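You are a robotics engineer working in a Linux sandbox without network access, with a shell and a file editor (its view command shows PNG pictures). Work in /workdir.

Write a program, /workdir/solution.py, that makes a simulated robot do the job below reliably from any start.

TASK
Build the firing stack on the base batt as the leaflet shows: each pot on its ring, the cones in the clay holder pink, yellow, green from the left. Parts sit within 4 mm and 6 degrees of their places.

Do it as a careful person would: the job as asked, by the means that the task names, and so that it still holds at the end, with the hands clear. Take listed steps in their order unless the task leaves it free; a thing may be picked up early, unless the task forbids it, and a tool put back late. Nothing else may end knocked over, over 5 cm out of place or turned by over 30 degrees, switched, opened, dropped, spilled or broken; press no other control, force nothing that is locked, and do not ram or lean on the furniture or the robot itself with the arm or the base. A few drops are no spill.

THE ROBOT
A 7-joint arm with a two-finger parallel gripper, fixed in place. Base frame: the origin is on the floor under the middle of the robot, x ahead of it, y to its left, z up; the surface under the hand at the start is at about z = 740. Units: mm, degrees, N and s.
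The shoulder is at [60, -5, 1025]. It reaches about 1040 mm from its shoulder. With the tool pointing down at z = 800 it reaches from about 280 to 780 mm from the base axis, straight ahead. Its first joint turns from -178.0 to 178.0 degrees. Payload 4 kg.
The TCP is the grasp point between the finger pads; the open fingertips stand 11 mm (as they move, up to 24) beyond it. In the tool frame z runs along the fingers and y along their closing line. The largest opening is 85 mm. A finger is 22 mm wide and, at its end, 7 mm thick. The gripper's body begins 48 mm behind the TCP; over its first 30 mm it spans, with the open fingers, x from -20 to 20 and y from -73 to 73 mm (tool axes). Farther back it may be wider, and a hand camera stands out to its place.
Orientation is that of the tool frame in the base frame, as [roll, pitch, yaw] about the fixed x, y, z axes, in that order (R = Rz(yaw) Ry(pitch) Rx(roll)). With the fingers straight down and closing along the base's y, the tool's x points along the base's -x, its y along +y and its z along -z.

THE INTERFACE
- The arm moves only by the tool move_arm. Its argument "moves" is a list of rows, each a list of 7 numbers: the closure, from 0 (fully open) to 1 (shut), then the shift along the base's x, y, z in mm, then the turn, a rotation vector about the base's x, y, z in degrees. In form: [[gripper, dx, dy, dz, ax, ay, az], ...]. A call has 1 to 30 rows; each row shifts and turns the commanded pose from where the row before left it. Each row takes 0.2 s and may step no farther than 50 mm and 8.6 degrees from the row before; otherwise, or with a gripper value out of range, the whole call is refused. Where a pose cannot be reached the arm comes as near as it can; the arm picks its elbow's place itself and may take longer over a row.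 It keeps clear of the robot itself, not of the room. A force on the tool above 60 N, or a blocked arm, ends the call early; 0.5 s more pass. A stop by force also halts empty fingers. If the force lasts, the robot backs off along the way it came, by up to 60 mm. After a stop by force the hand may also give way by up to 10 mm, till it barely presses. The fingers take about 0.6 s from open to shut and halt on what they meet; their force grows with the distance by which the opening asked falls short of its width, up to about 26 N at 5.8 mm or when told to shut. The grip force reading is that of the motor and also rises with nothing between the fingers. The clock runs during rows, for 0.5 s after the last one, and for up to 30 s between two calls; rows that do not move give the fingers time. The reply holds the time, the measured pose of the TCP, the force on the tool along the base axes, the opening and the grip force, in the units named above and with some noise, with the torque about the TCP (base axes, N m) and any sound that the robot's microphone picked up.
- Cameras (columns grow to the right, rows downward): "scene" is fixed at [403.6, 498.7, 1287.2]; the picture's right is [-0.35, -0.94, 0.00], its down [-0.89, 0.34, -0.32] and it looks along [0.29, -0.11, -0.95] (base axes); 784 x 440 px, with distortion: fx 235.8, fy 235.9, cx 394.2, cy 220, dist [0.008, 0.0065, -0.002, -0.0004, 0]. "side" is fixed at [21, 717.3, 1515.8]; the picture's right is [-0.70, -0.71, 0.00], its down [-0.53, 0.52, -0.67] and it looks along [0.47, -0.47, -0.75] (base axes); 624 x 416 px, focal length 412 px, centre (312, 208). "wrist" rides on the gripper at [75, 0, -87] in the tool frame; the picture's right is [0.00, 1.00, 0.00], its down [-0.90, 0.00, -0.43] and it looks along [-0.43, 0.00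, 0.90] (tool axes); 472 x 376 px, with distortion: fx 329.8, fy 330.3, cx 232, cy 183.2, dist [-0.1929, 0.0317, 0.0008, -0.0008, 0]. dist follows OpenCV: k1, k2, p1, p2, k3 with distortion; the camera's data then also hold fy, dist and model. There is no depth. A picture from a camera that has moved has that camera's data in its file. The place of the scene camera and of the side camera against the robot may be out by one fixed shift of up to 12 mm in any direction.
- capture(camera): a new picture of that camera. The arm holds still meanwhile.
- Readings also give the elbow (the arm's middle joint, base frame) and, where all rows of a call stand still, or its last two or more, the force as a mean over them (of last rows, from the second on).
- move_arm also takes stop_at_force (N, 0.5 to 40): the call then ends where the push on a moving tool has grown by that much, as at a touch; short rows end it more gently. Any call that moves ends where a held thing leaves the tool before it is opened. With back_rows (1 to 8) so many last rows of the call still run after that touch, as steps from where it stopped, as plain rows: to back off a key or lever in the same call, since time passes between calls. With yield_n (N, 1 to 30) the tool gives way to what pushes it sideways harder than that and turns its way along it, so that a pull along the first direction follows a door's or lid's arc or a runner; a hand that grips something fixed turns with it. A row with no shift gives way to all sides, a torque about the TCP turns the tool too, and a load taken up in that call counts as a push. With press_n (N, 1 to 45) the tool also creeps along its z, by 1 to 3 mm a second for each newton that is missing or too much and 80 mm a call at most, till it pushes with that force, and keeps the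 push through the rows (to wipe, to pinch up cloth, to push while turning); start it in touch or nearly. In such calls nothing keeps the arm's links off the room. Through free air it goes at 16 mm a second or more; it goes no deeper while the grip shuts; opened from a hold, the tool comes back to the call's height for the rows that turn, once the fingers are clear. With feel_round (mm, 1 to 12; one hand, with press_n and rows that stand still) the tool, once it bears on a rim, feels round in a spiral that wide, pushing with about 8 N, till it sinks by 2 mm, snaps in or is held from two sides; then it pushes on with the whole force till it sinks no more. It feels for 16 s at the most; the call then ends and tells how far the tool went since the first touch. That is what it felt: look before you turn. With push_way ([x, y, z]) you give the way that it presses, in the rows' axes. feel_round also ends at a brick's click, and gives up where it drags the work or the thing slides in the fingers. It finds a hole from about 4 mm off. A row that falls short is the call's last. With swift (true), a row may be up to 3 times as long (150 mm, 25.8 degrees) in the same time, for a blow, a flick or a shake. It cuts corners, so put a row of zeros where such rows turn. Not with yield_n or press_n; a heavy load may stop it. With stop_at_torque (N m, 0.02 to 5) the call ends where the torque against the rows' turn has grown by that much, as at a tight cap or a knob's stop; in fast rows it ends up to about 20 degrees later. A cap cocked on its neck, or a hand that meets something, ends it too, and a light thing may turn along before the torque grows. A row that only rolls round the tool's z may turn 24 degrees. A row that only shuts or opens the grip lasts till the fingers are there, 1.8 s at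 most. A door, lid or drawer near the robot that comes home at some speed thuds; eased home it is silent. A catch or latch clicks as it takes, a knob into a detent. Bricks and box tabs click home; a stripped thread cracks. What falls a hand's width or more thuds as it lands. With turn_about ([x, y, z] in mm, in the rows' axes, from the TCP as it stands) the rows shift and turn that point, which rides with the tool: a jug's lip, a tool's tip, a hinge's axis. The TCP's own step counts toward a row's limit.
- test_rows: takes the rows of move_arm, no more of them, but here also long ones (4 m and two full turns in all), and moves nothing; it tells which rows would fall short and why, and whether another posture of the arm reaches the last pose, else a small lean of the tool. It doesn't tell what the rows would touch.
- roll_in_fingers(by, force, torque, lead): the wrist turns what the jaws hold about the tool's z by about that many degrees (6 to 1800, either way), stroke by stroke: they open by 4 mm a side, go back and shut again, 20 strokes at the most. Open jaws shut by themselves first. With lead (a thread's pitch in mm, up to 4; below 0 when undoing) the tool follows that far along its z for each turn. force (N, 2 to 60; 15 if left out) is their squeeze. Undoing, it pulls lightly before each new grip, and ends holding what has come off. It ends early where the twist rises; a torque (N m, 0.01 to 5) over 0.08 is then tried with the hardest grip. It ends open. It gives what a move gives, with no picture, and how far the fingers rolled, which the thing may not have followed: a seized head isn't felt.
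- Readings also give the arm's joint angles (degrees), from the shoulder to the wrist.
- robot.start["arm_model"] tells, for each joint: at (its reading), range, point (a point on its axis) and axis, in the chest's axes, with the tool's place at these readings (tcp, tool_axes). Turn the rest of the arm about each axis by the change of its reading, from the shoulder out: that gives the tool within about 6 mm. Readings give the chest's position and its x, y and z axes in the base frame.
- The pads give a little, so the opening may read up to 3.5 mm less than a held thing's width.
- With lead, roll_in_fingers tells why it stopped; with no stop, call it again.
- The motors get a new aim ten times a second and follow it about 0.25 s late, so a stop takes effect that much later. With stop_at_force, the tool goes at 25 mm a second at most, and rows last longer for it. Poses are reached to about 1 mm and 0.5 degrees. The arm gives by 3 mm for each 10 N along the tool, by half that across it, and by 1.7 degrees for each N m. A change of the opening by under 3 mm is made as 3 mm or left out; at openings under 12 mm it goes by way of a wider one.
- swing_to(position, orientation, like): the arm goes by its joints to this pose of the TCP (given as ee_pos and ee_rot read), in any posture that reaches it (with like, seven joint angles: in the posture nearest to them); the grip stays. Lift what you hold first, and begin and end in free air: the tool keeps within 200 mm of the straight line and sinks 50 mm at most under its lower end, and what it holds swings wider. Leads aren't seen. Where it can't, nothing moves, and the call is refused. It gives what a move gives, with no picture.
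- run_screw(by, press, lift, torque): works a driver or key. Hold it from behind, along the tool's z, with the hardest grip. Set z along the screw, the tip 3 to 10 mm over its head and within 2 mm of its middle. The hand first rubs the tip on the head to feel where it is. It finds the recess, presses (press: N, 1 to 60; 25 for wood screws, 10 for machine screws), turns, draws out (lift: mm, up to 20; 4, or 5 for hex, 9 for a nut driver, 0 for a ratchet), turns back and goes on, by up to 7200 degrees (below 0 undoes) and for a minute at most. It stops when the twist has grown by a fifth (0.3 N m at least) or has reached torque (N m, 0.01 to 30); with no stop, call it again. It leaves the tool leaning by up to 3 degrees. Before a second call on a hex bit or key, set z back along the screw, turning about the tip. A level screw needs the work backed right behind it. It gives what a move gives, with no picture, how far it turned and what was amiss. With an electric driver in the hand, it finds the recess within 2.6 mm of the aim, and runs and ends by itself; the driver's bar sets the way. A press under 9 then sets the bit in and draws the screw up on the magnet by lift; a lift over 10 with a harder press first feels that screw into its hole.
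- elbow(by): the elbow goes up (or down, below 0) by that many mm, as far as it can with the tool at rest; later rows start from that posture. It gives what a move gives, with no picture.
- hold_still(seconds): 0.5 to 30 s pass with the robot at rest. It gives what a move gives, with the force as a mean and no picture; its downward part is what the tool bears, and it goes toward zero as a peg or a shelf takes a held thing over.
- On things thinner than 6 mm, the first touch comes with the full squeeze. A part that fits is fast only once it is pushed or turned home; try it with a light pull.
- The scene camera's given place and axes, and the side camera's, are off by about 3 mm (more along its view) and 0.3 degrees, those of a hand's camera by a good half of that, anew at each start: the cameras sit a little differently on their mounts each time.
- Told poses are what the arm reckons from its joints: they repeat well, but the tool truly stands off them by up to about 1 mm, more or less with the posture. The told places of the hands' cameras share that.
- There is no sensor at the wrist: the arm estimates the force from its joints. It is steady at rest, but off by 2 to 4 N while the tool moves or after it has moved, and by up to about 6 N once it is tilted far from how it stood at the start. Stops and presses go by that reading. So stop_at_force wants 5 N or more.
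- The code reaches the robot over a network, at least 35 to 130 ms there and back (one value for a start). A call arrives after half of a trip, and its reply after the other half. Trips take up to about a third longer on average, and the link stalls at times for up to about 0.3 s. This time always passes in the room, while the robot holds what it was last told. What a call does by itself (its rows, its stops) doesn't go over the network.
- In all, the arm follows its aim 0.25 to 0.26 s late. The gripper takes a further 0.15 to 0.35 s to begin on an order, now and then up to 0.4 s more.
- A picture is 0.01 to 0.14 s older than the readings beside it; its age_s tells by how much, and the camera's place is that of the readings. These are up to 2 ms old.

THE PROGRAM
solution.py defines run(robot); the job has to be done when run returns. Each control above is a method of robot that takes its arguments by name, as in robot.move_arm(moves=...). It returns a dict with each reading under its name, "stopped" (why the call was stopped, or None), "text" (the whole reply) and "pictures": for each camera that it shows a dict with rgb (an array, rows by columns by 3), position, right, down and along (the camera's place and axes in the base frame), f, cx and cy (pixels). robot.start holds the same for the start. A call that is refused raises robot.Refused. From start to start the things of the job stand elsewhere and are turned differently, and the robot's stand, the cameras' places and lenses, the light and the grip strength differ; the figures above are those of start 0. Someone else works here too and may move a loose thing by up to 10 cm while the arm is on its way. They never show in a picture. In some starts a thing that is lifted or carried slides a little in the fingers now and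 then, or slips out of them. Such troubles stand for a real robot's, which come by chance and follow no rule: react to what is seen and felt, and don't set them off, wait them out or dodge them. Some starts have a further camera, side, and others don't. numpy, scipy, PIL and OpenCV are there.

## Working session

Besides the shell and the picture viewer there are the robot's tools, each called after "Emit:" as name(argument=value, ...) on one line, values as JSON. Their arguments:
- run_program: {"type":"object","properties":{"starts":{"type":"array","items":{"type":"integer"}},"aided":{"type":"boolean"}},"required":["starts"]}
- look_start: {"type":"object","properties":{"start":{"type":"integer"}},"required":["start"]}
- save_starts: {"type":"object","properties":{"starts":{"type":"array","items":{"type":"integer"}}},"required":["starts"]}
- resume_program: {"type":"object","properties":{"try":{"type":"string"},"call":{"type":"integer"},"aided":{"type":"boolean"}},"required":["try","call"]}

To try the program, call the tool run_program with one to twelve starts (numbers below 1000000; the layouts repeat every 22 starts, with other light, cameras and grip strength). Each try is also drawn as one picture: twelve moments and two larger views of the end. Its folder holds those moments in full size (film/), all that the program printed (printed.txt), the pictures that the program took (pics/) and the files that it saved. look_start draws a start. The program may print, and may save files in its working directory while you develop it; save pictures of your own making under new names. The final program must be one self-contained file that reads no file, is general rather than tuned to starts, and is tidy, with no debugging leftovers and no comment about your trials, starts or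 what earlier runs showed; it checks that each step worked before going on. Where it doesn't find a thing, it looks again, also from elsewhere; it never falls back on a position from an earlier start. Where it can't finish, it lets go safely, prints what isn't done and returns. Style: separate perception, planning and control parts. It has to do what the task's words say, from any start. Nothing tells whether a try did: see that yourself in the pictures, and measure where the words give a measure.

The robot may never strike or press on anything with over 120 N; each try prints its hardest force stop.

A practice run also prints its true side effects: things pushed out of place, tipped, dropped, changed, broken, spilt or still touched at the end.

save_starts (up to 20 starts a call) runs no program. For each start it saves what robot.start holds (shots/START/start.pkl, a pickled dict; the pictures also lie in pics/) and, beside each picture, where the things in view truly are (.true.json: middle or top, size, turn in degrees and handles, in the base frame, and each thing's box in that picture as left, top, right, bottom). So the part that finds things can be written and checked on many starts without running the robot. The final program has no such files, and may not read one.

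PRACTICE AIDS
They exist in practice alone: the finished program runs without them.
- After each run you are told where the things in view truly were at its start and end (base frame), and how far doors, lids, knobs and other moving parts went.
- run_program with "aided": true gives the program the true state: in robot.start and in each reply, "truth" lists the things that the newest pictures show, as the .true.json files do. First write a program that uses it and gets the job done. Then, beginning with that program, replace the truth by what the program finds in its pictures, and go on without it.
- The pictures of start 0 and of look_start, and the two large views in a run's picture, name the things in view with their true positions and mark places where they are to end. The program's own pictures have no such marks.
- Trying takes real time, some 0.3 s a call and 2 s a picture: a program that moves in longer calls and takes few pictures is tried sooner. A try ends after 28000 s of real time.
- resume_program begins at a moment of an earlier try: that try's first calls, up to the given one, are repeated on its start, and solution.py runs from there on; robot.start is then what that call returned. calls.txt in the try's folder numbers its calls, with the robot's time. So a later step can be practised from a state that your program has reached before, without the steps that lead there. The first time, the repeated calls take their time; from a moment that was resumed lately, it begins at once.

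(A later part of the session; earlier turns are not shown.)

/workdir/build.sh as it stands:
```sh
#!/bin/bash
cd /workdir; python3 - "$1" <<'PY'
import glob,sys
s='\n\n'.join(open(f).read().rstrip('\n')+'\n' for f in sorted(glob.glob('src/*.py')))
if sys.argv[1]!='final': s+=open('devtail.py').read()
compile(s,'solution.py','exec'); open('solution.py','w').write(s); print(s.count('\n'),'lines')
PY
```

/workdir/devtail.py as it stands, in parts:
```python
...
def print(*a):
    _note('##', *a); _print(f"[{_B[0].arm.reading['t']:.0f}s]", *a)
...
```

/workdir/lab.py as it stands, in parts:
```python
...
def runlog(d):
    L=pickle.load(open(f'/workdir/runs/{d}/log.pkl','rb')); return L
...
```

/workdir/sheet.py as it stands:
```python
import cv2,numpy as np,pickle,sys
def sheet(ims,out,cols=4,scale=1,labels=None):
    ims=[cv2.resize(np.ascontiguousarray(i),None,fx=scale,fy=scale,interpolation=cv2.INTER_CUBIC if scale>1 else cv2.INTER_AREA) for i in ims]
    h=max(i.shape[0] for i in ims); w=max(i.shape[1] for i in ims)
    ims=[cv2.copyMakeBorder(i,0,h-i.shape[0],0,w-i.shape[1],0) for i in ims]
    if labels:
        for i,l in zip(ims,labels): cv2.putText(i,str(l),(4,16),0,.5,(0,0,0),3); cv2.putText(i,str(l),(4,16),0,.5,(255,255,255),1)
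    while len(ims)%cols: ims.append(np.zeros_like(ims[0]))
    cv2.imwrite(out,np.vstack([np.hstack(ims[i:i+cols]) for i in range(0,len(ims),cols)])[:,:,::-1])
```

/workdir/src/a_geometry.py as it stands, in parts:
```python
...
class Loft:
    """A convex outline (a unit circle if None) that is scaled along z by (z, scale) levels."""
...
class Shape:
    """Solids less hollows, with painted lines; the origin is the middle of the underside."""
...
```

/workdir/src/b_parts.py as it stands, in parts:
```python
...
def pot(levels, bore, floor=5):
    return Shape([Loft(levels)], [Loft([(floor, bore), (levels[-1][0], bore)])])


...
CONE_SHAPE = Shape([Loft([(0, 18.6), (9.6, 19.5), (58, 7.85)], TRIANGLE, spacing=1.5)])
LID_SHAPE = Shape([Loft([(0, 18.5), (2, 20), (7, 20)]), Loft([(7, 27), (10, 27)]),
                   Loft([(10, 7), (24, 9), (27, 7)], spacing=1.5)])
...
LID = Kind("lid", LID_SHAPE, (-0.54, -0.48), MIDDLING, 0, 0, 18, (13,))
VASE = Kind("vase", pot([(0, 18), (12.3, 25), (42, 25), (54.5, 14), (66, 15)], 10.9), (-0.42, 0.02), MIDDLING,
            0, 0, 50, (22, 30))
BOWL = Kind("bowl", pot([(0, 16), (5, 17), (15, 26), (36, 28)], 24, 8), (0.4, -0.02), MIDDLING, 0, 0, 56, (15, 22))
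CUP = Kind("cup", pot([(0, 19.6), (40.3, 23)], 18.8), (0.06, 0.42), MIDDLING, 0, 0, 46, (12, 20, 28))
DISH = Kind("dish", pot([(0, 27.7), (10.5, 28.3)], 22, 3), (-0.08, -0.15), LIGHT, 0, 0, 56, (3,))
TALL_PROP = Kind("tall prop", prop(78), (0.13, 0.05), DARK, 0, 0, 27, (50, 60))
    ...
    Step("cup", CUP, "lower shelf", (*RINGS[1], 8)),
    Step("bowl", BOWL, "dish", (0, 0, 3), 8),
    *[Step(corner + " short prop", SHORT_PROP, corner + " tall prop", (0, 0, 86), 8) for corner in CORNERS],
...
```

View /workdir/v/a.png

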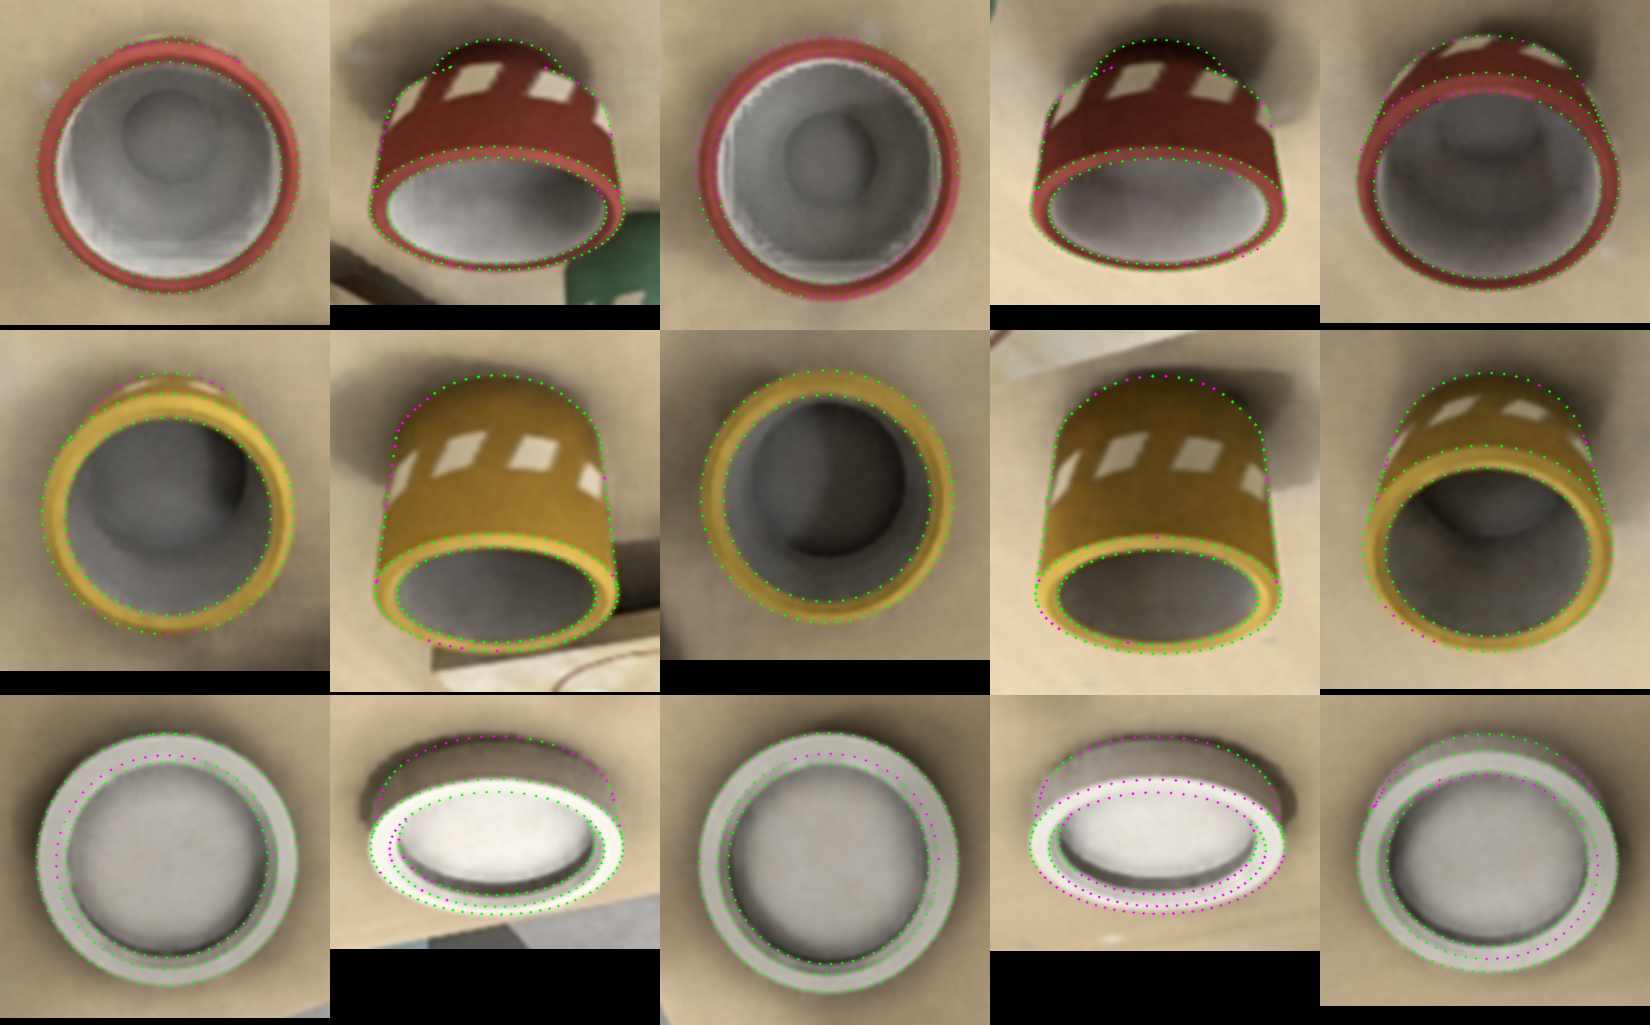

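```bash
cd /workdir && python3 - <<'EOF'
s=open('src/b_parts.py').read()
s=s.replace('pot([(0, 19.6), (40.3, 23)], 18.8)','pot([(0, 17.6), (5, 21), (38.7, 23)], 18.9)')
s=s.replace('pot([(0, 27.7), (10.5, 28.3)], 22, 3)','DISH_SHAPE')
s=s.replace('pot([(0, 16), (5, 17), (15, 26), (36, 28)], 24, 8)','pot([(0, 16), (6, 17.5), (14.4, 26), (36, 28)], 24.1, 8)')
s=s.replace('(54.5, 14), (66, 15)','(54.7, 13.5), (66, 15)')
s=s.replace('''LID_SHAPE =''','''DISH_SHAPE = Shape([Loft([(0, 26.5), (2, 28), (11, 28)])], [Loft([(5, 22), (9, 22)]), Loft([(9, 22), (11, 24)])])
LID_SHAPE =''')
s=s.replace('"dish", (0, 0, 3), 8)','"dish", (0, 0, 5), 6)')
open('src/b_parts.py','w').write(s)
EOF
./build.sh; nproc
```

```text
1333 lines
2
```

Emit:
run_program(starts=[2,3,4,5,6,7,10,11], aided=true)

```text
start 2: the program ran to its end; ended at 494 s after 296 calls; force stops 0; side effects: none; picture: runs/012_start2/film.png
truly, at the start (base frame, mm): base batt middle [555.0, -309.0, 752.0], turned -142.0 degrees; tall kiln prop middle [417.0, -272.0, 787.0], turned -147.0 degrees; tall kiln prop middle [662.0, -204.0, 787.0], turned -44.0 degrees; tall kiln prop middle [753.0, -13.0, 787.0], turned 98.0 degrees; short kiln prop middle [410.0, -416.0, 773.0], turned -77.0 degrees; short kiln prop middle [270.0, -442.0, 773.0], turned -31.0 degrees; short kiln prop middle [491.0, -192.0, 773.0], turned -121.0 degrees; slotted shelf middle [856.0, -134.0, 762.0], turned -139.0 degrees; slotted shelf middle [467.0, -561.0, 762.0], turned -140.0 degrees; cone holder middle [647.0, -496.0, 747.0], turned -40.0 degrees; firing cone middle [755.0, -428.0, 769.0], turned 25.0 degrees; firing cone middle [725.0, -259.0, 769.0], turned 147.0 degrees; firing cone middle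 [803.0, -363.0, 769.0], turned -121.0 degrees; salt jar middle [624.0, -113.0, 761.0], turned -132.0 degrees; salt jar lid middle [685.0, -58.0, 753.0], turned 65.0 degrees; bud vase middle [285.0, -610.0, 773.0], turned -134.0 degrees
truly, at the end (base frame, mm): base batt middle [555.0, -309.0, 752.0], turned -142.0 degrees; tall kiln prop middle [591.0, -354.0, 803.0], turned -139.0 degrees; tall kiln prop middle [455.0, -315.0, 803.0], turned -67.0 degrees; tall kiln prop middle [585.0, -213.0, 803.0], turned 76.0 degrees; short kiln prop middle [591.0, -355.0, 875.0], turned -54.0 degrees; short kiln prop middle [585.0, -214.0, 875.0], turned 7.0 degrees; short kiln prop middle [455.0, -315.0, 875.0], turned -128.0 degrees; slotted shelf middle [557.0, -310.0, 896.0], turned -142.0 degrees; slotted shelf middle [555.0, -309.0, 838.0], turned -142.0 degrees; cone holder middle [525.0, -270.0, 763.0], turned -142.0 degrees; firing cone middle [543.0, -250.0, 790.0], turned 98.0 degrees; firing cone middle [524.0, -270.0, 790.0], turned -142.0 degrees; firing cone middle [500.0, -284.0, 790.0], turned -22.0 degrees; salt jar middle [622.0, -287.0, 777.0], turned -154.0 degrees; salt jar lid middle [622.0, -288.0, 804.0], turned 43.0 degrees; bud vase middle [518.0, -369.0, 789.0], turned -96.0 degrees
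[64s] holder: the fingers missed the cone holder
[494s] The stack is built.

start 3: the program ran to its end; ended at 461 s after 288 calls; force stops 0; side effects: none; picture: runs/012_start3/film.png
truly, at the start (base frame, mm): base batt middle [468.0, -159.0, 752.0], turned -130.0 degrees; tall kiln prop middle [386.0, -30.0, 787.0], turned -138.0 degrees; tall kiln prop middle [667.0, 42.0, 787.0], turned 10.0 degrees; tall kiln prop middle [855.0, -4.0, 787.0], turned 115.0 degrees; short kiln prop middle [533.0, -394.0, 773.0], turned -4.0 degrees; short kiln prop middle [342.0, -281.0, 773.0], turned 108.0 degrees; short kiln prop middle [206.0, -363.0, 773.0], turned -57.0 degrees; slotted shelf middle [721.0, -77.0, 762.0], turned -135.0 degrees; slotted shelf middle [360.0, -455.0, 762.0], turned -117.0 degrees; cone holder middle [500.0, -325.0, 747.0], turned -131.0 degrees; firing cone middle [624.0, -329.0, 769.0], turned 2.0 degrees; firing cone middle [627.0, -209.0, 769.0], turned -137.0 degrees; firing cone middle [667.0, -263.0, 769.0], turned -72.0 degrees; salt jar middle [654.0, 145.0, 761.0], turned 119.0 degrees; salt jar lid middle [543.0, 93.0, 753.0], turned 150.0 degrees; bud vase middle [71.0, -448.0, 773.0], turned 112.0 degrees
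truly, at the end (base frame, mm): base batt middle [469.0, -159.0, 752.0], turned -130.0 degrees; tall kiln prop middle [514.0, -196.0, 803.0], turned -163.0 degrees; tall kiln prop middle [372.0, -185.0, 803.0], turned -15.0 degrees; tall kiln prop middle [478.0, -58.0, 803.0], turned 165.0 degrees; short kiln prop middle [372.0, -186.0, 875.0], turned 1.0 degrees; short kiln prop middle [514.0, -196.0, 875.0], turned 128.0 degrees; short kiln prop middle [478.0, -59.0, 875.0], turned 7.0 degrees; slotted shelf middle [470.0, -159.0, 896.0], turned -130.0 degrees; slotted shelf middle [469.0, -159.0, 838.0], turned -130.0 degrees; cone holder middle [431.0, -128.0, 763.0], turned -130.0 degrees; firing cone middle [448.0, -100.0, 790.0], turned -11.0 degrees; firing cone middle [431.0, -128.0, 790.0], turned -130.0 degrees; firing cone middle [410.0, -146.0, 790.0], turned -9.0 degrees; salt jar middle [530.0, -124.0, 777.0], turned 95.0 degrees; salt jar lid middle [531.0, -124.0, 804.0], turned 125.0 degrees; bud vase middle [444.0, -224.0, 789.0], turned 176.0 degrees
[461s] The stack is built.

start 4: the program ran to its end; ended at 479 s after 284 calls; force stops 0; side effects: none; picture: runs/012_start4/film.png
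truly, at the start (base frame, mm): base batt middle [459.0, 276.0, 752.0], turned -45.0 degrees; tall kiln prop middle [526.0, 109.0, 787.0], turned 139.0 degrees; tall kiln prop middle [121.0, 528.0, 787.0], turned -86.0 degrees; tall kiln prop middle [221.0, 312.0, 787.0], turned -62.0 degrees; short kiln prop middle [576.0, -17.0, 773.0], turned 14.0 degrees; short kiln prop middle [526.0, 41.0, 773.0], turned 96.0 degrees; short kiln prop middle [693.0, -82.0, 773.0], turned 111.0 degrees; slotted shelf middle [350.0, 496.0, 762.0], turned -46.0 degrees; slotted shelf middle [732.0, 148.0, 762.0], turned -46.0 degrees; cone holder middle [656.0, 300.0, 747.0], turned -98.0 degrees; firing cone middle [616.0, 378.0, 769.0], turned -171.0 degrees; firing cone middle [524.0, 504.0, 769.0], turned -70.0 degrees; firing cone middle [524.0, 386.0, 769.0], turned -43.0 degrees; salt jar middle [184.0, 390.0, 761.0], turned -119.0 degrees; salt jar lid middle [100.0, 457.0, 753.0], turned -51.0 degrees; bud vase middle [827.0, -41.0, 773.0], turned -95.0 degrees
truly, at the end (base frame, mm): base batt middle [459.0, 276.0, 752.0], turned -45.0 degrees; tall kiln prop middle [360.0, 295.0, 803.0], turned 169.0 degrees; tall kiln prop middle [477.0, 178.0, 803.0], turned -146.0 degrees; tall kiln prop middle [500.0, 318.0, 803.0], turned -92.0 degrees; short kiln prop middle [501.0, 318.0, 875.0], turned 59.0 degrees; short kiln prop middle [478.0, 178.0, 875.0], turned 111.0 degrees; short kiln prop middle [361.0, 296.0, 875.0], turned 156.0 degrees; slotted shelf middle [458.0, 277.0, 896.0], turned -45.0 degrees; slotted shelf middle [458.0, 277.0, 838.0], turned -45.0 degrees; cone holder middle [425.0, 242.0, 763.0], turned -45.0 degrees; firing cone middle [403.0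, 257.0, 790.0], turned -165.0 degrees; firing cone middle [426.0, 242.0, 790.0], turned -44.0 degrees; firing cone middle [447.0, 220.0, 790.0], turned -45.0 degrees; salt jar middle [430.0, 340.0, 777.0], turned -149.0 degrees; salt jar lid middle [430.0, 340.0, 804.0], turned -95.0 degrees; bud vase middle [522.0, 246.0, 789.0], turned -65.0 degrees
[479s] The stack is built.

start 5: the program ran to its end; ended at 484 s after 295 calls; force stops 0; side effects: none; picture: runs/012_start5/film.png
truly, at the start (base frame, mm): base batt middle [286.0, -527.0, 752.0], turned -178.0 degrees; tall kiln prop middle [370.0, -748.0, 787.0], turned 138.0 degrees; tall kiln prop middle [270.0, -409.0, 787.0], turned 151.0 degrees; tall kiln prop middle [601.0, -463.0, 787.0], turned -137.0 degrees; short kiln prop middle [197.0, -408.0, 773.0], turned -93.0 degrees; short kiln prop middle [-14.0, -346.0, 773.0], turned -167.0 degrees; short kiln prop middle [38.0, -408.0, 773.0], turned -107.0 degrees; slotted shelf middle [603.0, -615.0, 762.0], turned -158.0 degrees; slotted shelf middle [41.0, -622.0, 762.0], turned 179.0 degrees; cone holder middle [209.0, -696.0, 747.0], turned -148.0 degrees; firing cone middle [315.0, -648.0, 769.0], turned 180.0 degrees; firing cone middle [446.0, -720.0, 769.0], turned -112.0 degrees; firing cone middle [355.0, -648.0, 769.0], turned 180.0 degrees; salt jar middle [731.0, -378.0, 761.0], turned -94.0 degrees; salt jar lid middle [675.0, -453.0, 753.0], turned -174.0 degrees; bud vase middle [132.0, -424.0, 773.0], turned -26.0 degrees
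truly, at the end (base frame, mm): base batt middle [286.0, -527.0, 752.0], turned -178.0 degrees; tall kiln prop middle [367.0, -468.0, 803.0], turned 171.0 degrees; tall kiln prop middle [202.0, -473.0, 803.0], turned 139.0 degrees; tall kiln prop middle [289.0, -586.0, 803.0], turned -164.0 degrees; short kiln prop middle [367.0, -468.0, 875.0], turned -76.0 degrees; short kiln prop middle [289.0, -586.0, 875.0], turned -134.0 degrees; short kiln prop middle [202.0, -474.0, 875.0], turned -90.0 degrees; slotted shelf middle [287.0, -529.0, 896.0], turned -178.0 degrees; slotted shelf middle [286.0, -527.0, 838.0], turned -178.0 degrees; cone holder middle [284.0, -479.0, 763.0], turned -178.0 degrees; firing cone middle [314.0, -478.0, 790.0], turned -178.0 degrees; firing cone middle [284.0, -480.0, 790.0], turned -179.0 degrees; firing cone middle [257.0, -476.0, 790.0], turned -58.0 degrees; salt jar middle [354.0, -550.0, 777.0], turned -124.0 degrees; salt jar lid middle [354.0, -551.0, 804.0], turned 158.0 degrees; bud vase middle [222.0, -554.0, 789.0], turned -24.0 degrees
[367s] bowl: the bowl slipped out of the fingers
[484s] The stack is built.

start 6: the program ran to its end; ended at 456 s after 284 calls; force stops 0; side effects: none; picture: runs/012_start6/film.png
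truly, at the start (base frame, mm): base batt middle [520.0, -209.0, 752.0], turned -141.0 degrees; tall kiln prop middle [487.0, -55.0, 787.0], turned 41.0 degrees; tall kiln prop middle [676.0, 35.0, 787.0], turned -109.0 degrees; tall kiln prop middle [681.0, 114.0, 787.0], turned -78.0 degrees; short kiln prop middle [378.0, -178.0, 773.0], turned -180.0 degrees; short kiln prop middle [347.0, -260.0, 773.0], turned 60.0 degrees; short kiln prop middle [207.0, -304.0, 773.0], turned 158.0 degrees; slotted shelf middle [787.0, -72.0, 762.0], turned -148.0 degrees; slotted shelf middle [323.0, -471.0, 762.0], turned -137.0 degrees; cone holder middle [502.0, -414.0, 747.0], turned -131.0 degrees; firing cone middle [585.0, -383.0, 769.0], turned -71.0 degrees; firing cone middle [724.0, -318.0, 769.0], turned 50.0 degrees; firing cone middle [639.0, -400.0, 769.0], turned -170.0 degrees; salt jar middle [616.0, 63.0, 761.0], turned -135.0 degrees; salt jar lid middle [597.0, -53.0, 753.0], turned -135.0 degrees; bud vase middle [397.0, -314.0, 773.0], turned -135.0 degrees
truly, at the end (base frame, mm): base batt middle [520.0, -209.0, 752.0], turned -141.0 degrees; tall kiln prop middle [420.0, -216.0, 803.0], turned 20.0 degrees; tall kiln prop middle [549.0, -114.0, 803.0], turned -130.0 degrees; tall kiln prop middle [557.0, -255.0, 803.0], turned -114.0 degrees; short kiln prop middle [550.0, -115.0, 875.0], turned -171.0 degrees; short kiln prop middle [420.0, -217.0, 875.0], turned 69.0 degrees; short kiln prop middle [557.0, -255.0, 875.0], turned -164.0 degrees; slotted shelf middle [521.0, -210.0, 896.0], turned -141.0 degrees; slotted shelf middle [520.0, -209.0, 838.0], turned -141.0 degrees; cone holder middle [490.0, -172.0, 763.0], turned -142.0 degrees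; firing cone middle [512.0, -148.0, 790.0], turned -21.0 degrees; firing cone middle [486.0, -169.0, 790.0], turned 99.0 degrees; firing cone middle [466.0, -191.0, 790.0], turned -141.0 degrees; salt jar middle [587.0, -187.0, 777.0], turned -156.0 degrees; salt jar lid middle [588.0, -188.0, 804.0], turned -156.0 degrees; bud vase middle [483.0, -270.0, 789.0], turned -126.0 degrees
[456s] The stack is built.

start 7: the program ran to its end; ended at 473 s after 292 calls; force stops 0; side effects: none; picture: runs/012_start7/film.png
truly, at the start (base frame, mm): base batt middle [487.0, -182.0, 752.0], turned -131.0 degrees; tall kiln prop middle [599.0, -65.0, 787.0], turned 49.0 degrees; tall kiln prop middle [509.0, 88.0, 787.0], turned -119.0 degrees; tall kiln prop middle [650.0, 242.0, 787.0], turned 37.0 degrees; short kiln prop middle [319.0, -241.0, 773.0], turned 23.0 degrees; short kiln prop middle [86.0, -387.0, 773.0], turned 11.0 degrees; short kiln prop middle [209.0, -304.0, 773.0], turned 15.0 degrees; slotted shelf middle [798.0, -26.0, 762.0], turned -122.0 degrees; slotted shelf middle [396.0, -435.0, 762.0], turned -143.0 degrees; cone holder middle [545.0, -348.0, 747.0], turned 149.0 degrees; firing cone middle [639.0, -212.0, 769.0], turned -140.0 degrees; firing cone middle [608.0, -306.0, 769.0], turned 156.0 degrees; firing cone middle [689.0, -276.0, 769.0], turned -77.0 degrees; salt jar middle [771.0, 186.0, 761.0], turned -127.0 degrees; salt jar lid middle [697.0, 77.0, 753.0], turned 127.0 degrees; bud vase middle [265.0, -369.0, 773.0], turned -107.0 degrees
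truly, at the end (base frame, mm): base batt middle [487.0, -182.0, 752.0], turned -131.0 degrees; tall kiln prop middle [499.0, -82.0, 803.0], turned 38.0 degrees; tall kiln prop middle [531.0, -220.0, 803.0], turned -160.0 degrees; tall kiln prop middle [390.0, -206.0, 803.0], turned -19.0 degrees; short kiln prop middle [532.0, -220.0, 875.0], turned 42.0 degrees; short kiln prop middle [390.0, -207.0, 875.0], turned 59.0 degrees; short kiln prop middle [500.0, -83.0, 875.0], turned 63.0 degrees; slotted shelf middle [490.0, -183.0, 896.0], turned -131.0 degrees; slotted shelf middle [489.0, -182.0, 838.0], turned -131.0 degrees; cone holder middle [451.0, -149.0, 763.0], turned -131.0 degrees; firing cone middle [470.0, -127.0, 790.0], turned -132.0 degrees; firing cone middle [446.0, -149.0, 790.0], turned 109.0 degrees; firing cone middle [430.0, -168.0, 790.0], turned -12.0 degrees; salt jar middle [550.0, -149.0, 777.0], turned -153.0 degrees; salt jar lid middle [550.0, -148.0, 804.0], turned 101.0 degrees; bud vase middle [462.0, -247.0, 789.0], turned -73.0 degrees
[473s] The stack is built.

start 10: the program ran to its end; ended at 479 s after 294 calls; force stops 0; side effects: none; picture: runs/012_start10/film.png
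truly, at the start (base frame, mm): base batt middle [262.0, -435.0, 752.0], turned -180.0 degrees; tall kiln prop middle [639.0, -322.0, 787.0], turned 39.0 degrees; tall kiln prop middle [651.0, -386.0, 787.0], turned 103.0 degrees; tall kiln prop middle [295.0, -324.0, 787.0], turned -84.0 degrees; short kiln prop middle [224.0, -307.0, 773.0], turned -176.0 degrees; short kiln prop middle [-67.0, -401.0, 773.0], turned 64.0 degrees; short kiln prop middle [175.0, -309.0, 773.0], turned -26.0 degrees; slotted shelf middle [584.0, -573.0, 762.0], turned -178.0 degrees; slotted shelf middle [13.0, -576.0, 762.0], turned 178.0 degrees; cone holder middle [205.0, -644.0, 747.0], turned -145.0 degrees; firing cone middle [238.0, -567.0, 769.0], turned -49.0 degrees; firing cone middle [296.0, -652.0, 769.0], turned 143.0 degrees; firing cone middle [431.0, -676.0, 769.0], turned 71.0 degrees; salt jar middle [448.0, -440.0, 761.0], turned -19.0 degrees; salt jar lid middle [578.0, -441.0, 753.0], turned -25.0 degrees; bud vase middle [-158.0, -412.0, 773.0], turned 129.0 degrees
truly, at the end (base frame, mm): base batt middle [262.0, -435.0, 752.0], turned -180.0 degrees; tall kiln prop middle [262.0, -493.0, 803.0], turned -6.0 degrees; tall kiln prop middle [179.0, -378.0, 803.0], turned 59.0 degrees; tall kiln prop middle [344.0, -378.0, 803.0], turned -83.0 degrees; short kiln prop middle [262.0, -493.0, 875.0], turned -176.0 degrees; short kiln prop middle [344.0, -379.0, 875.0], turned 124.0 degrees; short kiln prop middle [179.0, -378.0, 875.0], turned -26.0 degrees; slotted shelf middle [263.0, -437.0, 896.0], turned 180.0 degrees; slotted shelf middle [262.0, -435.0, 838.0], turned -180.0 degrees; cone holder middle [262.0, -387.0, 763.0], turned -180.0 degrees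; firing cone middle [294.0, -383.0, 790.0], turned -60.0 degrees; firing cone middle [262.0, -387.0, 790.0], turned -180.0 degrees; firing cone middle [232.0, -387.0, 790.0], turned 180.0 degrees; salt jar middle [328.0, -460.0, 777.0], turned -34.0 degrees; salt jar lid middle [328.0, -460.0, 804.0], turned -39.0 degrees; bud vase middle [196.0, -460.0, 789.0], turned 174.0 degrees
[479s] The stack is built.

start 11: the program ran to its end; ended at 567 s after 334 calls; force stops 0; side effects: none; picture: runs/012_start11/film.png
truly, at the start (base frame, mm): base batt middle [473.0, -8.0, 752.0], turned -1.0 degrees; tall kiln prop middle [365.0, 302.0, 787.0], turned 161.0 degrees; tall kiln prop middle [547.0, 400.0, 787.0], turned -34.0 degrees; tall kiln prop middle [358.0, 152.0, 787.0], turned -119.0 degrees; short kiln prop middle [493.0, -122.0, 773.0], turned 112.0 degrees; short kiln prop middle [369.0, -189.0, 773.0], turned -168.0 degrees; short kiln prop middle [524.0, -191.0, 773.0], turned 27.0 degrees; slotted shelf middle [625.0, 216.0, 762.0], turned -89.0 degrees; slotted shelf middle [633.0, -342.0, 762.0], turned -91.0 degrees; cone holder middle [663.0, -132.0, 747.0], turned -109.0 degrees; firing cone middle [732.0, -69.0, 769.0], turned 86.0 degrees; firing cone middle [734.0, -10.0, 769.0], turned 142.0 degrees; firing cone middle [734.0, 102.0, 769.0], turned 9.0 degrees; salt jar middle [460.0, 293.0, 761.0], turned -151.0 degrees; salt jar lid middle [412.0, 418.0, 753.0], turned -19.0 degrees; bud vase middle [448.0, -438.0, 773.0], turned 131.0 degrees
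truly, at the end (base frame, mm): base batt middle [473.0, -8.0, 752.0], turned -1.0 degrees; tall kiln prop middle [556.0, -66.0, 803.0], turned 115.0 degrees; tall kiln prop middle [389.0, -63.0, 803.0], turned -79.0 degrees; tall kiln prop middle [474.0, 50.0, 803.0], turned -134.0 degrees; short kiln prop middle [390.0, -64.0, 875.0], turned 111.0 degrees; short kiln prop middle [474.0, 50.0, 875.0], turned -123.0 degrees; short kiln prop middle [556.0, -66.0, 875.0], turned 42.0 degrees; slotted shelf middle [473.0, -8.0, 896.0], turned -1.0 degrees; slotted shelf middle [473.0, -8.0, 838.0], turned -1.0 degrees; cone holder middle [473.0, -57.0, 763.0], turned 0.0 degrees; firing cone middle [441.0, -61.0, 790.0], turned 118.0 degrees; firing cone middle [471.0, -62.0, 790.0], turned 120.0 degrees; firing cone middle [504.0, -58.0, 790.0], turned 0.0 degrees; salt jar middle [407.0, 18.0, 777.0], turned 179.0 degrees; salt jar lid middle [407.0, 18.0, 804.0], turned -65.0 degrees; bud vase middle [540.0, 15.0, 789.0], turned 175.0 degrees
[566s] The stack is built.
```

```bash
cd /workdir && ls runs/012_start2 && python3 - <<'EOF'
from lab import *
L=runlog('012_start7'); t=L['views'][-1]['truth']; print(type(t)); print(str(t)[:700])
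EOF
grep -n -B8 -A8 "##" runs/012_start2/notes.txt | head -30 | cut -c1-190; echo; grep -n -B8 -A8 "## bowl" runs/012_start5/notes.txt | cut -c1-190; echo; grep -h "survey\|find_again\|LOST" runs/012_*/notes.txt | cut -c1-170
```

```text
calls.txt
film
film.png
log.pkl
notes.txt
pics
printed.txt
solution.py
<class 'list'>
[{'name': 'base batt', 'centre': [487.0, -182.0, 752.0], 'size': [200.0, 150.0, 24.0], 'yaw': -131.0, 'tilt': 0, 'foot_top_z': [740.0, 764.0]}, {'name': 'tall kiln prop', 'centre': [499.0, -82.0, 803.0], 'size': [27.0, 27.0, 94.0], 'yaw': 38.0, 'tilt': 0, 'foot_top_z': [756.0, 850.0]}, {'name': 'tall kiln prop', 'centre': [531.0, -220.0, 803.0], 'size': [27.0, 27.0, 94.0], 'yaw': -160.0, 'tilt': 0, 'foot_top_z': [756.0, 850.0]}, {'name': 'tall kiln prop', 'centre': [390.0, -206.0, 803.0], 'size': [27.0, 27.0, 94.0], 'yaw': -19.0, 'tilt': 0, 'foot_top_z': [756.0, 850.0]}, {'name': 'short kiln prop', 'centre': [532.0, -220.0, 875.0], 'size': [27.0, 27.0, 66.0], 'yaw': 42.0, 'tilt': 0, 'foot_to
1-  43.2 v12  survey 20 table 740.0 zoom 0.9928 weak [('vase', 0.23), ('cup', 0.27), ('tall prop', 0.28)]
2-  55.3 v13    track approach cone holder ok s0.84 c0.94 d (-1.9 0.3 0.1) (-0.0 0.0 -0.2)
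3:  63.8 v13  ## holder: the fingers missed the cone holder
4-  64.8 v14    track approach cone holder LOST s0.00 c0.00 d (0.0 0.0 0.0) (0.0 0.0 0.0)
5-  72.2 v16  find_again cone holder (708.5 -482.3 740.1) tilt 0
6-  75.7 v17    track approach cone holder ok s0.78 c0.94 d (-1.0 0.2 0.1) (-0.0 -0.0 -0.1)
7-  81.3 v18    track take cone holder ok s0.74 c0.77 d (-0.1 -0.0 0.0) (-0.0 -0.1 0.1)
8-  83.2 v18  take cone holder w 31.9 cost 5.7 lean 32 polar (-37 797 798 169) q (-40 63 -15 60 38 31 -39)
9-  87.8 v19    track sight cone holder ok s0.90 c0.89 d (-0.0 -0.0 0.1) (-0.0 -0.0 0.0)
10-  87.8 v19    track sight batt ok s0.85 c0.66 d (0.8 0.4 -0.5) (-0.0 0.0 0.1)
11-  89.9 v20    track sight cone holder ok s0.87 c0.87 d (0.1 0.1 -0.1) (-0.3 0.7 -0.0)
--
218- 482.7 v106   track sight shelf LOST s0.77 c0.15 d (0.0 0.0 0.0) (0.0 0.0 0.0)
219- 484.5 v107   track sight shelf ok s0.63 c0.56 d (-0.0 -0.0 -0.1) (0.1 -0.0 0.0)
220- 484.5 v107   track sight shelf LOST s0.81 c0.09 d (0.0 0.0 0.0) (0.0 0.0 0.0)
221- 488.9 v107   move STOP stopped in row 17: the force on the tool changed by as much as was ask left (-0.2 -0.1 -4.4) F (-0.1 0.1 -0.4) w 20.1  q 
222- 488.9 v107 seat True top shelf (-0.2 0.2 -0.6)(0.3 -0.3 0.1)
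223- 491.8 v108   track build shelf LOST s0.59 c0.06 d (0.0 0.0 0.0) (0.0 0.0 0.0)
224- 491.8 v108   track build shelf ok s0.79 c0.62 d (0.3 -0.4 0.7) (-0.1 0.3 -0.0)
225- 491.8 v108 sits_right True top shelf (-0.2 0.6 0.1)(0.2 0.0 0.1)
226: 493.9 v109 ## The stack is built.

157- 347.2 v79    track build shelf ok s0.69 c0.46 d (0.1 -0.2 -0.0) (-0.0 0.0 -0.0)
158- 347.2 v79    track build cup ok s0.75 c0.97 d (-0.1 -0.3 0.0) (-0.3 0.2 0.0)
159- 347.2 v79  sits_right True cup (-0.5 -0.9 -0.1)(-0.3 0.3 0.0)
160- 350.5 v80    track approach bowl ok s0.85 c0.93 d (0.6 1.1 0.3) (0.0 -0.0 -0.1)
161- 356.2 v81    track take bowl ok s0.66 c0.63 d (-0.1 0.6 0.1) (0.3 -0.1 -0.0)
162- 357.9 v81  take bowl w 54.0 cost 0.0 lean 0 polar (-109 634 804 184) q (-119 59 -23 59 21 65 -8)
163- 360.1 v81    move STOP stopped in row 5: the held thing left the tool; the commanded pose is  left (501.0 50.2 -17.8) F (0.0 -0.3 -1.5) w 0.0  q 
164- 367.2 v83  find_again bowl (-160.6 -595.0 740.1) tilt 0
165: 367.2 v83  ## bowl: the bowl slipped out of the fingers
166- 370.1 v84    track approach bowl ok s0.86 c0.93 d (0.2 0.7 0.3) (0.0 -0.0 -0.1)
167- 375.6 v85    track take bowl ok s0.65 c0.63 d (-0.4 0.5 0.1) (0.3 -0.0 -0.0)
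168- 377.3 v85  take bowl w 54.0 cost 0.0 lean 0 polar (-110 634 804 185) q (-120 59 -22 59 21 65 -6)
169- 382.4 v86    track sight bowl ok s0.68 c0.62 d (0.1 -0.3 0.3) (-0.2 0.3 -0.0)
170- 382.4 v86    track sight dish ok s0.79 c0.83 d (-0.2 0.1 -0.0) (0.0 0.0 0.0)
171- 384.3 v87    track sight bowl ok s0.72 c0.64 d (0.2 -0.3 0.3) (-0.3 0.1 -0.0)
172- 384.3 v87    track sight dish LOST s0.47 c0.07 d (0.0 0.0 0.0) (0.0 0.0 0.0)
173- 387.6 v87  seat True bowl (-0.3 -0.4 -0.4)(-0.2 0.0 0.0)

  54.0 v16  survey 20 table 739.8 zoom 0.9958 weak [('vase', 0.23), ('tall prop', 0.3), ('cup', 0.31)]
 167.6 v40    track sight batt LOST s0.80 c0.23 d (0.0 0.0 0.0) (0.0 0.0 0.0)
 176.7 v42    track approach vase LOST s0.00 c0.00 d (0.0 0.0 0.0) (0.0 0.0 0.0)
 183.7 v44  find_again vase (-222.2 -474.3 740.1) tilt 0
 288.2 v68    track sight batt LOST s0.73 c0.24 d (0.0 0.0 0.0) (0.0 0.0 0.0)
 308.2 v72    track sight batt LOST s0.86 c0.23 d (0.0 0.0 0.0) (0.0 0.0 0.0)
 309.9 v73    track sight batt LOST s0.81 c0.15 d (0.0 0.0 0.0) (0.0 0.0 0.0)
 316.8 v74    track build batt LOST s0.35 c0.00 d (0.0 0.0 0.0) (0.0 0.0 0.0)
 378.0 v88    track sight dish LOST s0.48 c0.04 d (0.0 0.0 0.0) (0.0 0.0 0.0)
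 384.2 v89    track build dish LOST s0.42 c0.05 d (0.0 0.0 0.0) (0.0 0.0 0.0)
 422.5 v97    track sight tall prop LOST s0.78 c0.22 d (0.0 0.0 0.0) (0.0 0.0 0.0)
 424.2 v98    track sight tall prop LOST s0.00 c0.00 d (0.0 0.0 0.0) (0.0 0.0 0.0)
 430.5 v99    track build tall prop LOST s0.00 c0.00 d (0.0 0.0 0.0) (0.0 0.0 0.0)
 446.3 v103   track sight tall prop LOST s0.31 c0.53 d (0.0 0.0 0.0) (0.0 0.0 0.0)
 452.7 v104   track build tall prop LOST s0.34 c0.63 d (0.0 0.0 0.0) (0.0 0.0 0.0)
 468.1 v107   track sight shelf LOST s0.79 c0.04 d (0.0 0.0 0.0) (0.0 0.0 0.0)
 469.8 v108   track sight shelf LOST s0.80 c0.07 d (0.0 0.0 0.0) (0.0 0.0 0.0)
 476.9 v109   track build shelf LOST s0.62 c0.02 d (0.0 0.0 0.0) (0.0 0.0 0.0)
  51.0 v14  survey 20 table 740.0 zoom 0.9967 weak [('short prop', 0.16), ('vase', 0.21), ('batt', 0.31)]
 164.7 v37    track sight batt LOST s0.71 c0.20 d (0.0 0.0 0.0) (0.0 0.0 0.0)
 166.7 v38    track sight batt LOST s0.53 c0.25 d (0.0 0.0 0.0) (0.0 0.0 0.0)
 172.1 v39    track build batt LOST s0.72 c0.23 d (0.0 0.0 0.0) (0.0 0.0 0.0)
 303.4 v68    track sight batt LOST s0.75 c0.21 d (0.0 0.0 0.0) (0.0 0.0 0.0)
 310.4 v69    track build batt LOST s0.78 c0.24 d (0.0 0.0 0.0) (0.0 0.0 0.0)
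 374.2 v83    track sight dish LOST s0.47 c0.21 d (0.0 0.0 0.0) (0.0 0.0 0.0)
 380.4 v84    track build dish LOST s0.21 c0.06 d (0.0 0.0 0.0) (0.0 0.0 0.0)
 433.9 v95    track approach short prop LOST s0.01 c0.00 d (0.0 0.0 0.0) (0.0 0.0 0.0)
 440.4 v97  find_again short prop (-127.5 370.0 740.0) tilt 0
 443.9 v98    track approach short prop LOST s0.09 c0.71 d (0.0 0.0 0.0) (0.0 0.0 0.0)
 459.3 v102 find_again short prop (106.2 227.4 740.0) tilt 0
 465.5 v103   track approach short prop LOST s0.06 c0.00 d (0.0 0.0 0.0) (0.0 0.0 0.0)
 514.0 v119 find_again short prop (368.2 -188.4 740.5) tilt 0
 532.0 v123   track sight tall prop LOST s0.00 c0.00 d (0.0 0.0 0.0) (0.0 0.0 0.0)
 538.3 v124   track build tall prop LOST s0.00 c0.00 d (0.0 0.0 0.0) (0.0 0.0 0.0)
 553.9 v127   track sight shelf LOST s0.00 c0.00 d (0.0 0.0 0.0) (0.0 0.0 0.0)
 555.7 v128   track sight shelf LOST s0.00 c0.00 d (0.0 0.0 0.0) (0.0 0.0 0.0)
 562.8 v129   track build shelf LOST s0.77 c0.25 d (0.0 0.0 0.0) (0.0 0.0 0.0)
  43.2 v12  survey 20 table 740.0 zoom 0.9928 weak [('vase', 0.23), ('cup', 0.27), ('tall prop', 0.28)]
  64.8 v14    track approach cone holder LOST s0.00 c0.00 d (0.0 0.0 0.0) (0.0 0.0 0.0)
  72.2 v16  find_again cone holder (708.5 -482.3 740.1) tilt 0
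 315.2 v69    track sight batt LOST s0.83 c0.22 d (0.0 0.0 0.0) (0.0 0.0 0.0)
 317.0 v70    track sight batt LOST s0.49 c0.23 d (0.0 0.0 0.0) (0.0 0.0 0.0)
 324.3 v71    track build batt LOST s0.31 c0.00 d (0.0 0.0 0.0) (0.0 0.0 0.0)
 387.8 v85    track sight dish LOST s0.48 c0.21 d (0.0 0.0 0.0) (0.0 0.0 0.0)
 394.2 v86    track build dish LOST s0.41 c0.10 d (0.0 0.0 0.0) (0.0 0.0 0.0)
 437.2 v97    track sight tall prop LOST s0.00 c0.00 d (0.0 0.0 0.0) (0.0 0.0 0.0)
 443.6 v98    track build tall prop LOST s0.00 c0.00 d (0.0 0.0 0.0) (0.0 0.0 0.0)
 460.0 v102   track sight tall prop LOST s0.22 c0.42 d (0.0 0.0 0.0) (0.0 0.0 0.0)
 466.8 v103   track build tall prop LOST s0.23 c0.56 d (0.0 0.0 0.0) (0.0 0.0 0.0)
 482.7 v106   track sight shelf LOST s0.77 c0.15 d (0.0 0.0 0.0) (0.0 0.0 0.0)
 484.5 v107   track sight shelf LOST s0.81 c0.09 d (0.0 0.0 0.0) (0.0 0.0 0.0)
 491.8 v108   track build shelf LOST s0.59 c0.06 d (0.0 0.0 0.0) (0.0 0.0 0.0)
  50.6 v16  survey 20 table 739.7 zoom 0.9959 weak [('vase', 0.21), ('bowl', 0.23), ('tall prop', 0.27)]
 162.8 v40    track sight batt LOST s0.69 c0.22 d (0.0 0.0 0.0) (0.0 0.0 0.0)
 185.6 v45    track sight batt LOST s0.81 c0.23 d (0.0 0.0 0.0) (0.0 0.0 0.0)
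 227.6 v55    track sight batt LOST s0.58 c0.20 d (0.0 0.0 0.0) (0.0 0.0 0.0)
 269.8 v64    track sight batt LOST s0.68 c0.23 d (0.0 0.0 0.0) (0.0 0.0 0.0)
 271.5 v65    track sight batt LOST s0.60 c0.22 d (0.0 0.0 0.0) (0.0 0.0 0.0)
 277.4 v66    track build batt LOST s0.69 c0.22 d (0.0 0.0 0.0) (0.0 0.0 0.0)
 291.2 v69    track sight batt LOST s0.67 c0.12 d (0.0 0.0 0.0) (0.0 0.0 0.0)
 292.9 v70    track sight batt LOST s0.68 c0.14 d (0.0 0.0 0.0) (0.0 0.0 0.0)
 299.6 v71    track build batt LOST s0.72 c0.10 d (0.0 0.0 0.0) (0.0 0.0 0.0)
 362.2 v85    track sight dish LOST s0.41 c0.07 d (0.0 0.0 0.0) (0.0 0.0 0.0)
 368.4 v86    track build dish LOST s0.26 c0.03 d (0.0 0.0 0.0) (0.0 0.0 0.0)
 428.6 v99    track sight tall prop LOST s0.31 c0.45 d (0.0 0.0 0.0) (0.0 0.0 0.0)
 430.4 v100   track sight tall prop LOST s0.17 c0.46 d (0.0 0.0 0.0) (0.0 0.0 0.0)
 436.5 v101   track build tall prop LOST s0.23 c0.49 d (0.0 0.0 0.0) (0.0 0.0 0.0)
 450.8 v104   track sight shelf LOST s0.81 c0.05 d (0.0 0.0 0.0) (0.0 0.0 0.0)
 452.5 v105   track sight shelf LOST s0.69 c0.15 d (0.0 0.0 0.0) (0.0 0.0 0.0)
 459.5 v106   track build shelf LOST s0.61 c0.07 d (0.0 0.0 0.0) (0.0 0.0 0.0)
  51.4 v14  survey 20 table 740.1 zoom 0.9969 weak [('vase', 0.24), ('batt', 0.27), ('bowl', 0.28)]
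 281.0 v63    track sight batt LOST s0.68 c0.23 d (0.0 0.0 0.0) (0.0 0.0 0.0)
 301.8 v67    track sight batt LOST s0.86 c0.15 d (0.0 0.0 0.0) (0.0 0.0 0.0)
 303.7 v68    track sight batt LOST s0.79 c0.13 d (0.0 0.0 0.0) (0.0 0.0 0.0)
 310.8 v69    track build batt LOST s0.78 c0.13 d (0.0 0.0 0.0) (0.0 0.0 0.0)
 379.5 v84    track build dish LOST s0.33 c0.32 d (0.0 0.0 0.0) (0.0 0.0 0.0)
 452.8 v99    track build tall prop LOST s0.32 c0.57 d (0.0 0.0 0.0) (0.0 0.0 0.0)
 467.6 v102   track sight shelf LOST s0.82 c0.13 d (0.0 0.0 0.0) (0.0 0.0 0.0)
 469.4 v103   track sight shelf LOST s0.68 c0.12 d (0.0 0.0 0.0) (0.0 0.0 0.0)
 476.6 v104   track build shelf LOST s0.63 c0.12 d (0.0 0.0 0.0) (0.0 0.0 0.0)
  49.4 v14  survey 20 table 740.0 zoom 0.9953 weak [('vase', 0.2), ('batt', 0.3), ('bowl', 0.3)]
 132.2 v31    track take green cone LOST s0.53 c0.13 d (0.0 0.0 0.0) (0.0 0.0 0.0)
 216.3 v49    track build jar LOST s0.00 c0.00 d (0.0 0.0 0.0) (0.0 0.0 0.0)
 295.1 v67    track sight batt LOST s0.00 c0.00 d (0.0 0.0 0.0) (0.0 0.0 0.0)
 296.8 v68    track sight batt LOST s0.69 c0.19 d (0.0 0.0 0.0) (0.0 0.0 0.0)
 303.6 v69    track build batt LOST s0.73 c0.15 d (0.0 0.0 0.0) (0.0 0.0 0.0)
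 367.2 v83  find_again bowl (-160.6 -595.0 740.1) tilt 0
 384.3 v87    track sight dish LOST s0.47 c0.07 d (0.0 0.0 0.0) (0.0 0.0 0.0)
 391.0 v88    track build dish LOST s0.36 c0.06 d (0.0 0.0 0.0) (0.0 0.0 0.0)
 428.6 v97    track sight tall prop LOST s0.00 c0.00 d (0.0 0.0 0.0) (0.0 0.0 0.0)
 434.7 v98    track build tall prop LOST s0.00 c0.00 d (0.0 0.0 0.0) (0.0 0.0 0.0)
 450.2 v101   track sight tall prop LOST s0.27 c0.46 d (0.0 0.0 0.0) (0.0 0.0 0.0)
 451.9 v102   track sight tall prop LOST s0.20 c0.59 d (0.0 0.0 0.0) (0.0 0.0 0.0)
 458.2 v103   track build tall prop LOST s0.34 c0.57 d (0.0 0.0 0.0) (0.0 0.0 0.0)
 473.2 v106   track sight shelf LOST s0.86 c0.12 d (0.0 0.0 0.0) (0.0 0.0 0.0)
 474.9 v107   track sight shelf LOST s0.73 c0.14 d (0.0 0.0 0.0) (0.0 0.0 0.0)
 482.0 v108   track build shelf LOST s0.60 c0.10 d (0.0 0.0 0.0) (0.0 0.0 0.0)
  50.4 v14  survey 20 table 739.8 zoom 0.9935 weak [('vase', 0.18), ('dish', 0.3), ('tall prop', 0.35)]
 129.2 v31    track take green cone LOST s0.58 c0.21 d (0.0 0.0 0.0) (0.0 0.0 0.0)
 176.6 v42    track sight batt LOST s0.88 c0.21 d (0.0 0.0 0.0) (0.0 0.0 0.0)
 178.5 v43    track sight batt LOST s0.83 c0.21 d (0.0 0.0 0.0) (0.0 0.0 0.0)
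 262.9 v62    track sight batt LOST s0.77 c0.21 d (0.0 0.0 0.0) (0.0 0.0 0.0)
 264.9 v63    track sight batt LOST s0.76 c0.20 d (0.0 0.0 0.0) (0.0 0.0 0.0)
 285.3 v67    track sight batt LOST s0.88 c0.23 d (0.0 0.0 0.0) (0.0 0.0 0.0)
 287.0 v68    track sight batt LOST s0.54 c0.18 d (0.0 0.0 0.0) (0.0 0.0 0.0)
 293.8 v69    track build batt LOST s0.82 c0.12 d (0.0 0.0 0.0) (0.0 0.0 0.0)
 355.6 v83    track sight dish LOST s0.51 c0.08 d (0.0 0.0 0.0) (0.0 0.0 0.0)
 361.8 v84    track build dish LOST s0.35 c0.02 d (0.0 0.0 0.0) (0.0 0.0 0.0)
 370.6 v86    track take short prop LOST s0.00 c0.00 d (0.0 0.0 0.0) (0.0 0.0 0.0)
 377.7 v88    track sight tall prop LOST s0.00 c0.00 d (0.0 0.0 0.0) (0.0 0.0 0.0)
 384.0 v89    track build tall prop LOST s0.00 c0.00 d (0.0 0.0 0.0) (0.0 0.0 0.0)
 399.7 v93    track sight tall prop LOST s0.00 c0.00 d (0.0 0.0 0.0) (0.0 0.0 0.0)
 406.0 v94    track build tall prop LOST s0.00 c0.00 d (0.0 0.0 0.0) (0.0 0.0 0.0)
 445.0 v102   track sight shelf LOST s0.85 c0.06 d (0.0 0.0 0.0) (0.0 0.0 0.0)
 446.8 v103   track sight shelf LOST s0.88 c0.07 d (0.0 0.0 0.0) (0.0 0.0 0.0)
 453.8 v104   track build shelf LOST s0.64 c0.04 d (0.0 0.0 0.0) (0.0 0.0 0.0)
  54.4 v16  survey 20 table 739.8 zoom 0.9942 weak [('vase', 0.23), ('pink cone', 0.31), ('tall prop', 0.33)]
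 138.0 v34    track take green cone LOST s0.55 c0.20 d (0.0 0.0 0.0) (0.0 0.0 0.0)
 300.8 v71    track sight batt LOST s0.50 c0.12 d (0.0 0.0 0.0) (0.0 0.0 0.0)
 307.8 v72    track build batt LOST s0.40 c0.06 d (0.0 0.0 0.0) (0.0 0.0 0.0)
 367.1 v86    track sight dish LOST s0.44 c0.04 d (0.0 0.0 0.0) (0.0 0.0 0.0)
 373.4 v87    track build dish LOST s0.36 c0.03 d (0.0 0.0 0.0) (0.0 0.0 0.0)
 389.1 v90    track sight tall prop LOST s0.71 c0.22 d (0.0 0.0 0.0) (0.0 0.0 0.0)
 392.1 v92    track sight tall prop LOST s0.87 c0.18 d (0.0 0.0 0.0) (0.0 0.0 0.0)
 398.9 v93    track build tall prop LOST s0.73 c0.22 d (0.0 0.0 0.0) (0.0 0.0 0.0)
 415.9 v97    track sight tall prop LOST s0.00 c0.00 d (0.0 0.0 0.0) (0.0 0.0 0.0)
 421.8 v98    track build tall prop LOST s0.00 c0.00 d (0.0 0.0 0.0) (0.0 0.0 0.0)
 445.9 v103   track build tall prop LOST s0.00 c0.00 d (0.0 0.0 0.0) (0.0 0.0 0.0)
 461.8 v106   track sight shelf LOST s0.86 c0.06 d (0.0 0.0 0.0) (0.0 0.0 0.0)
 463.5 v107   track sight shelf LOST s0.84 c0.08 d (0.0 0.0 0.0) (0.0 0.0 0.0)
 470.4 v108   track build shelf LOST s0.62 c0.02 d (0.0 0.0 0.0) (0.0 0.0 0.0)
```

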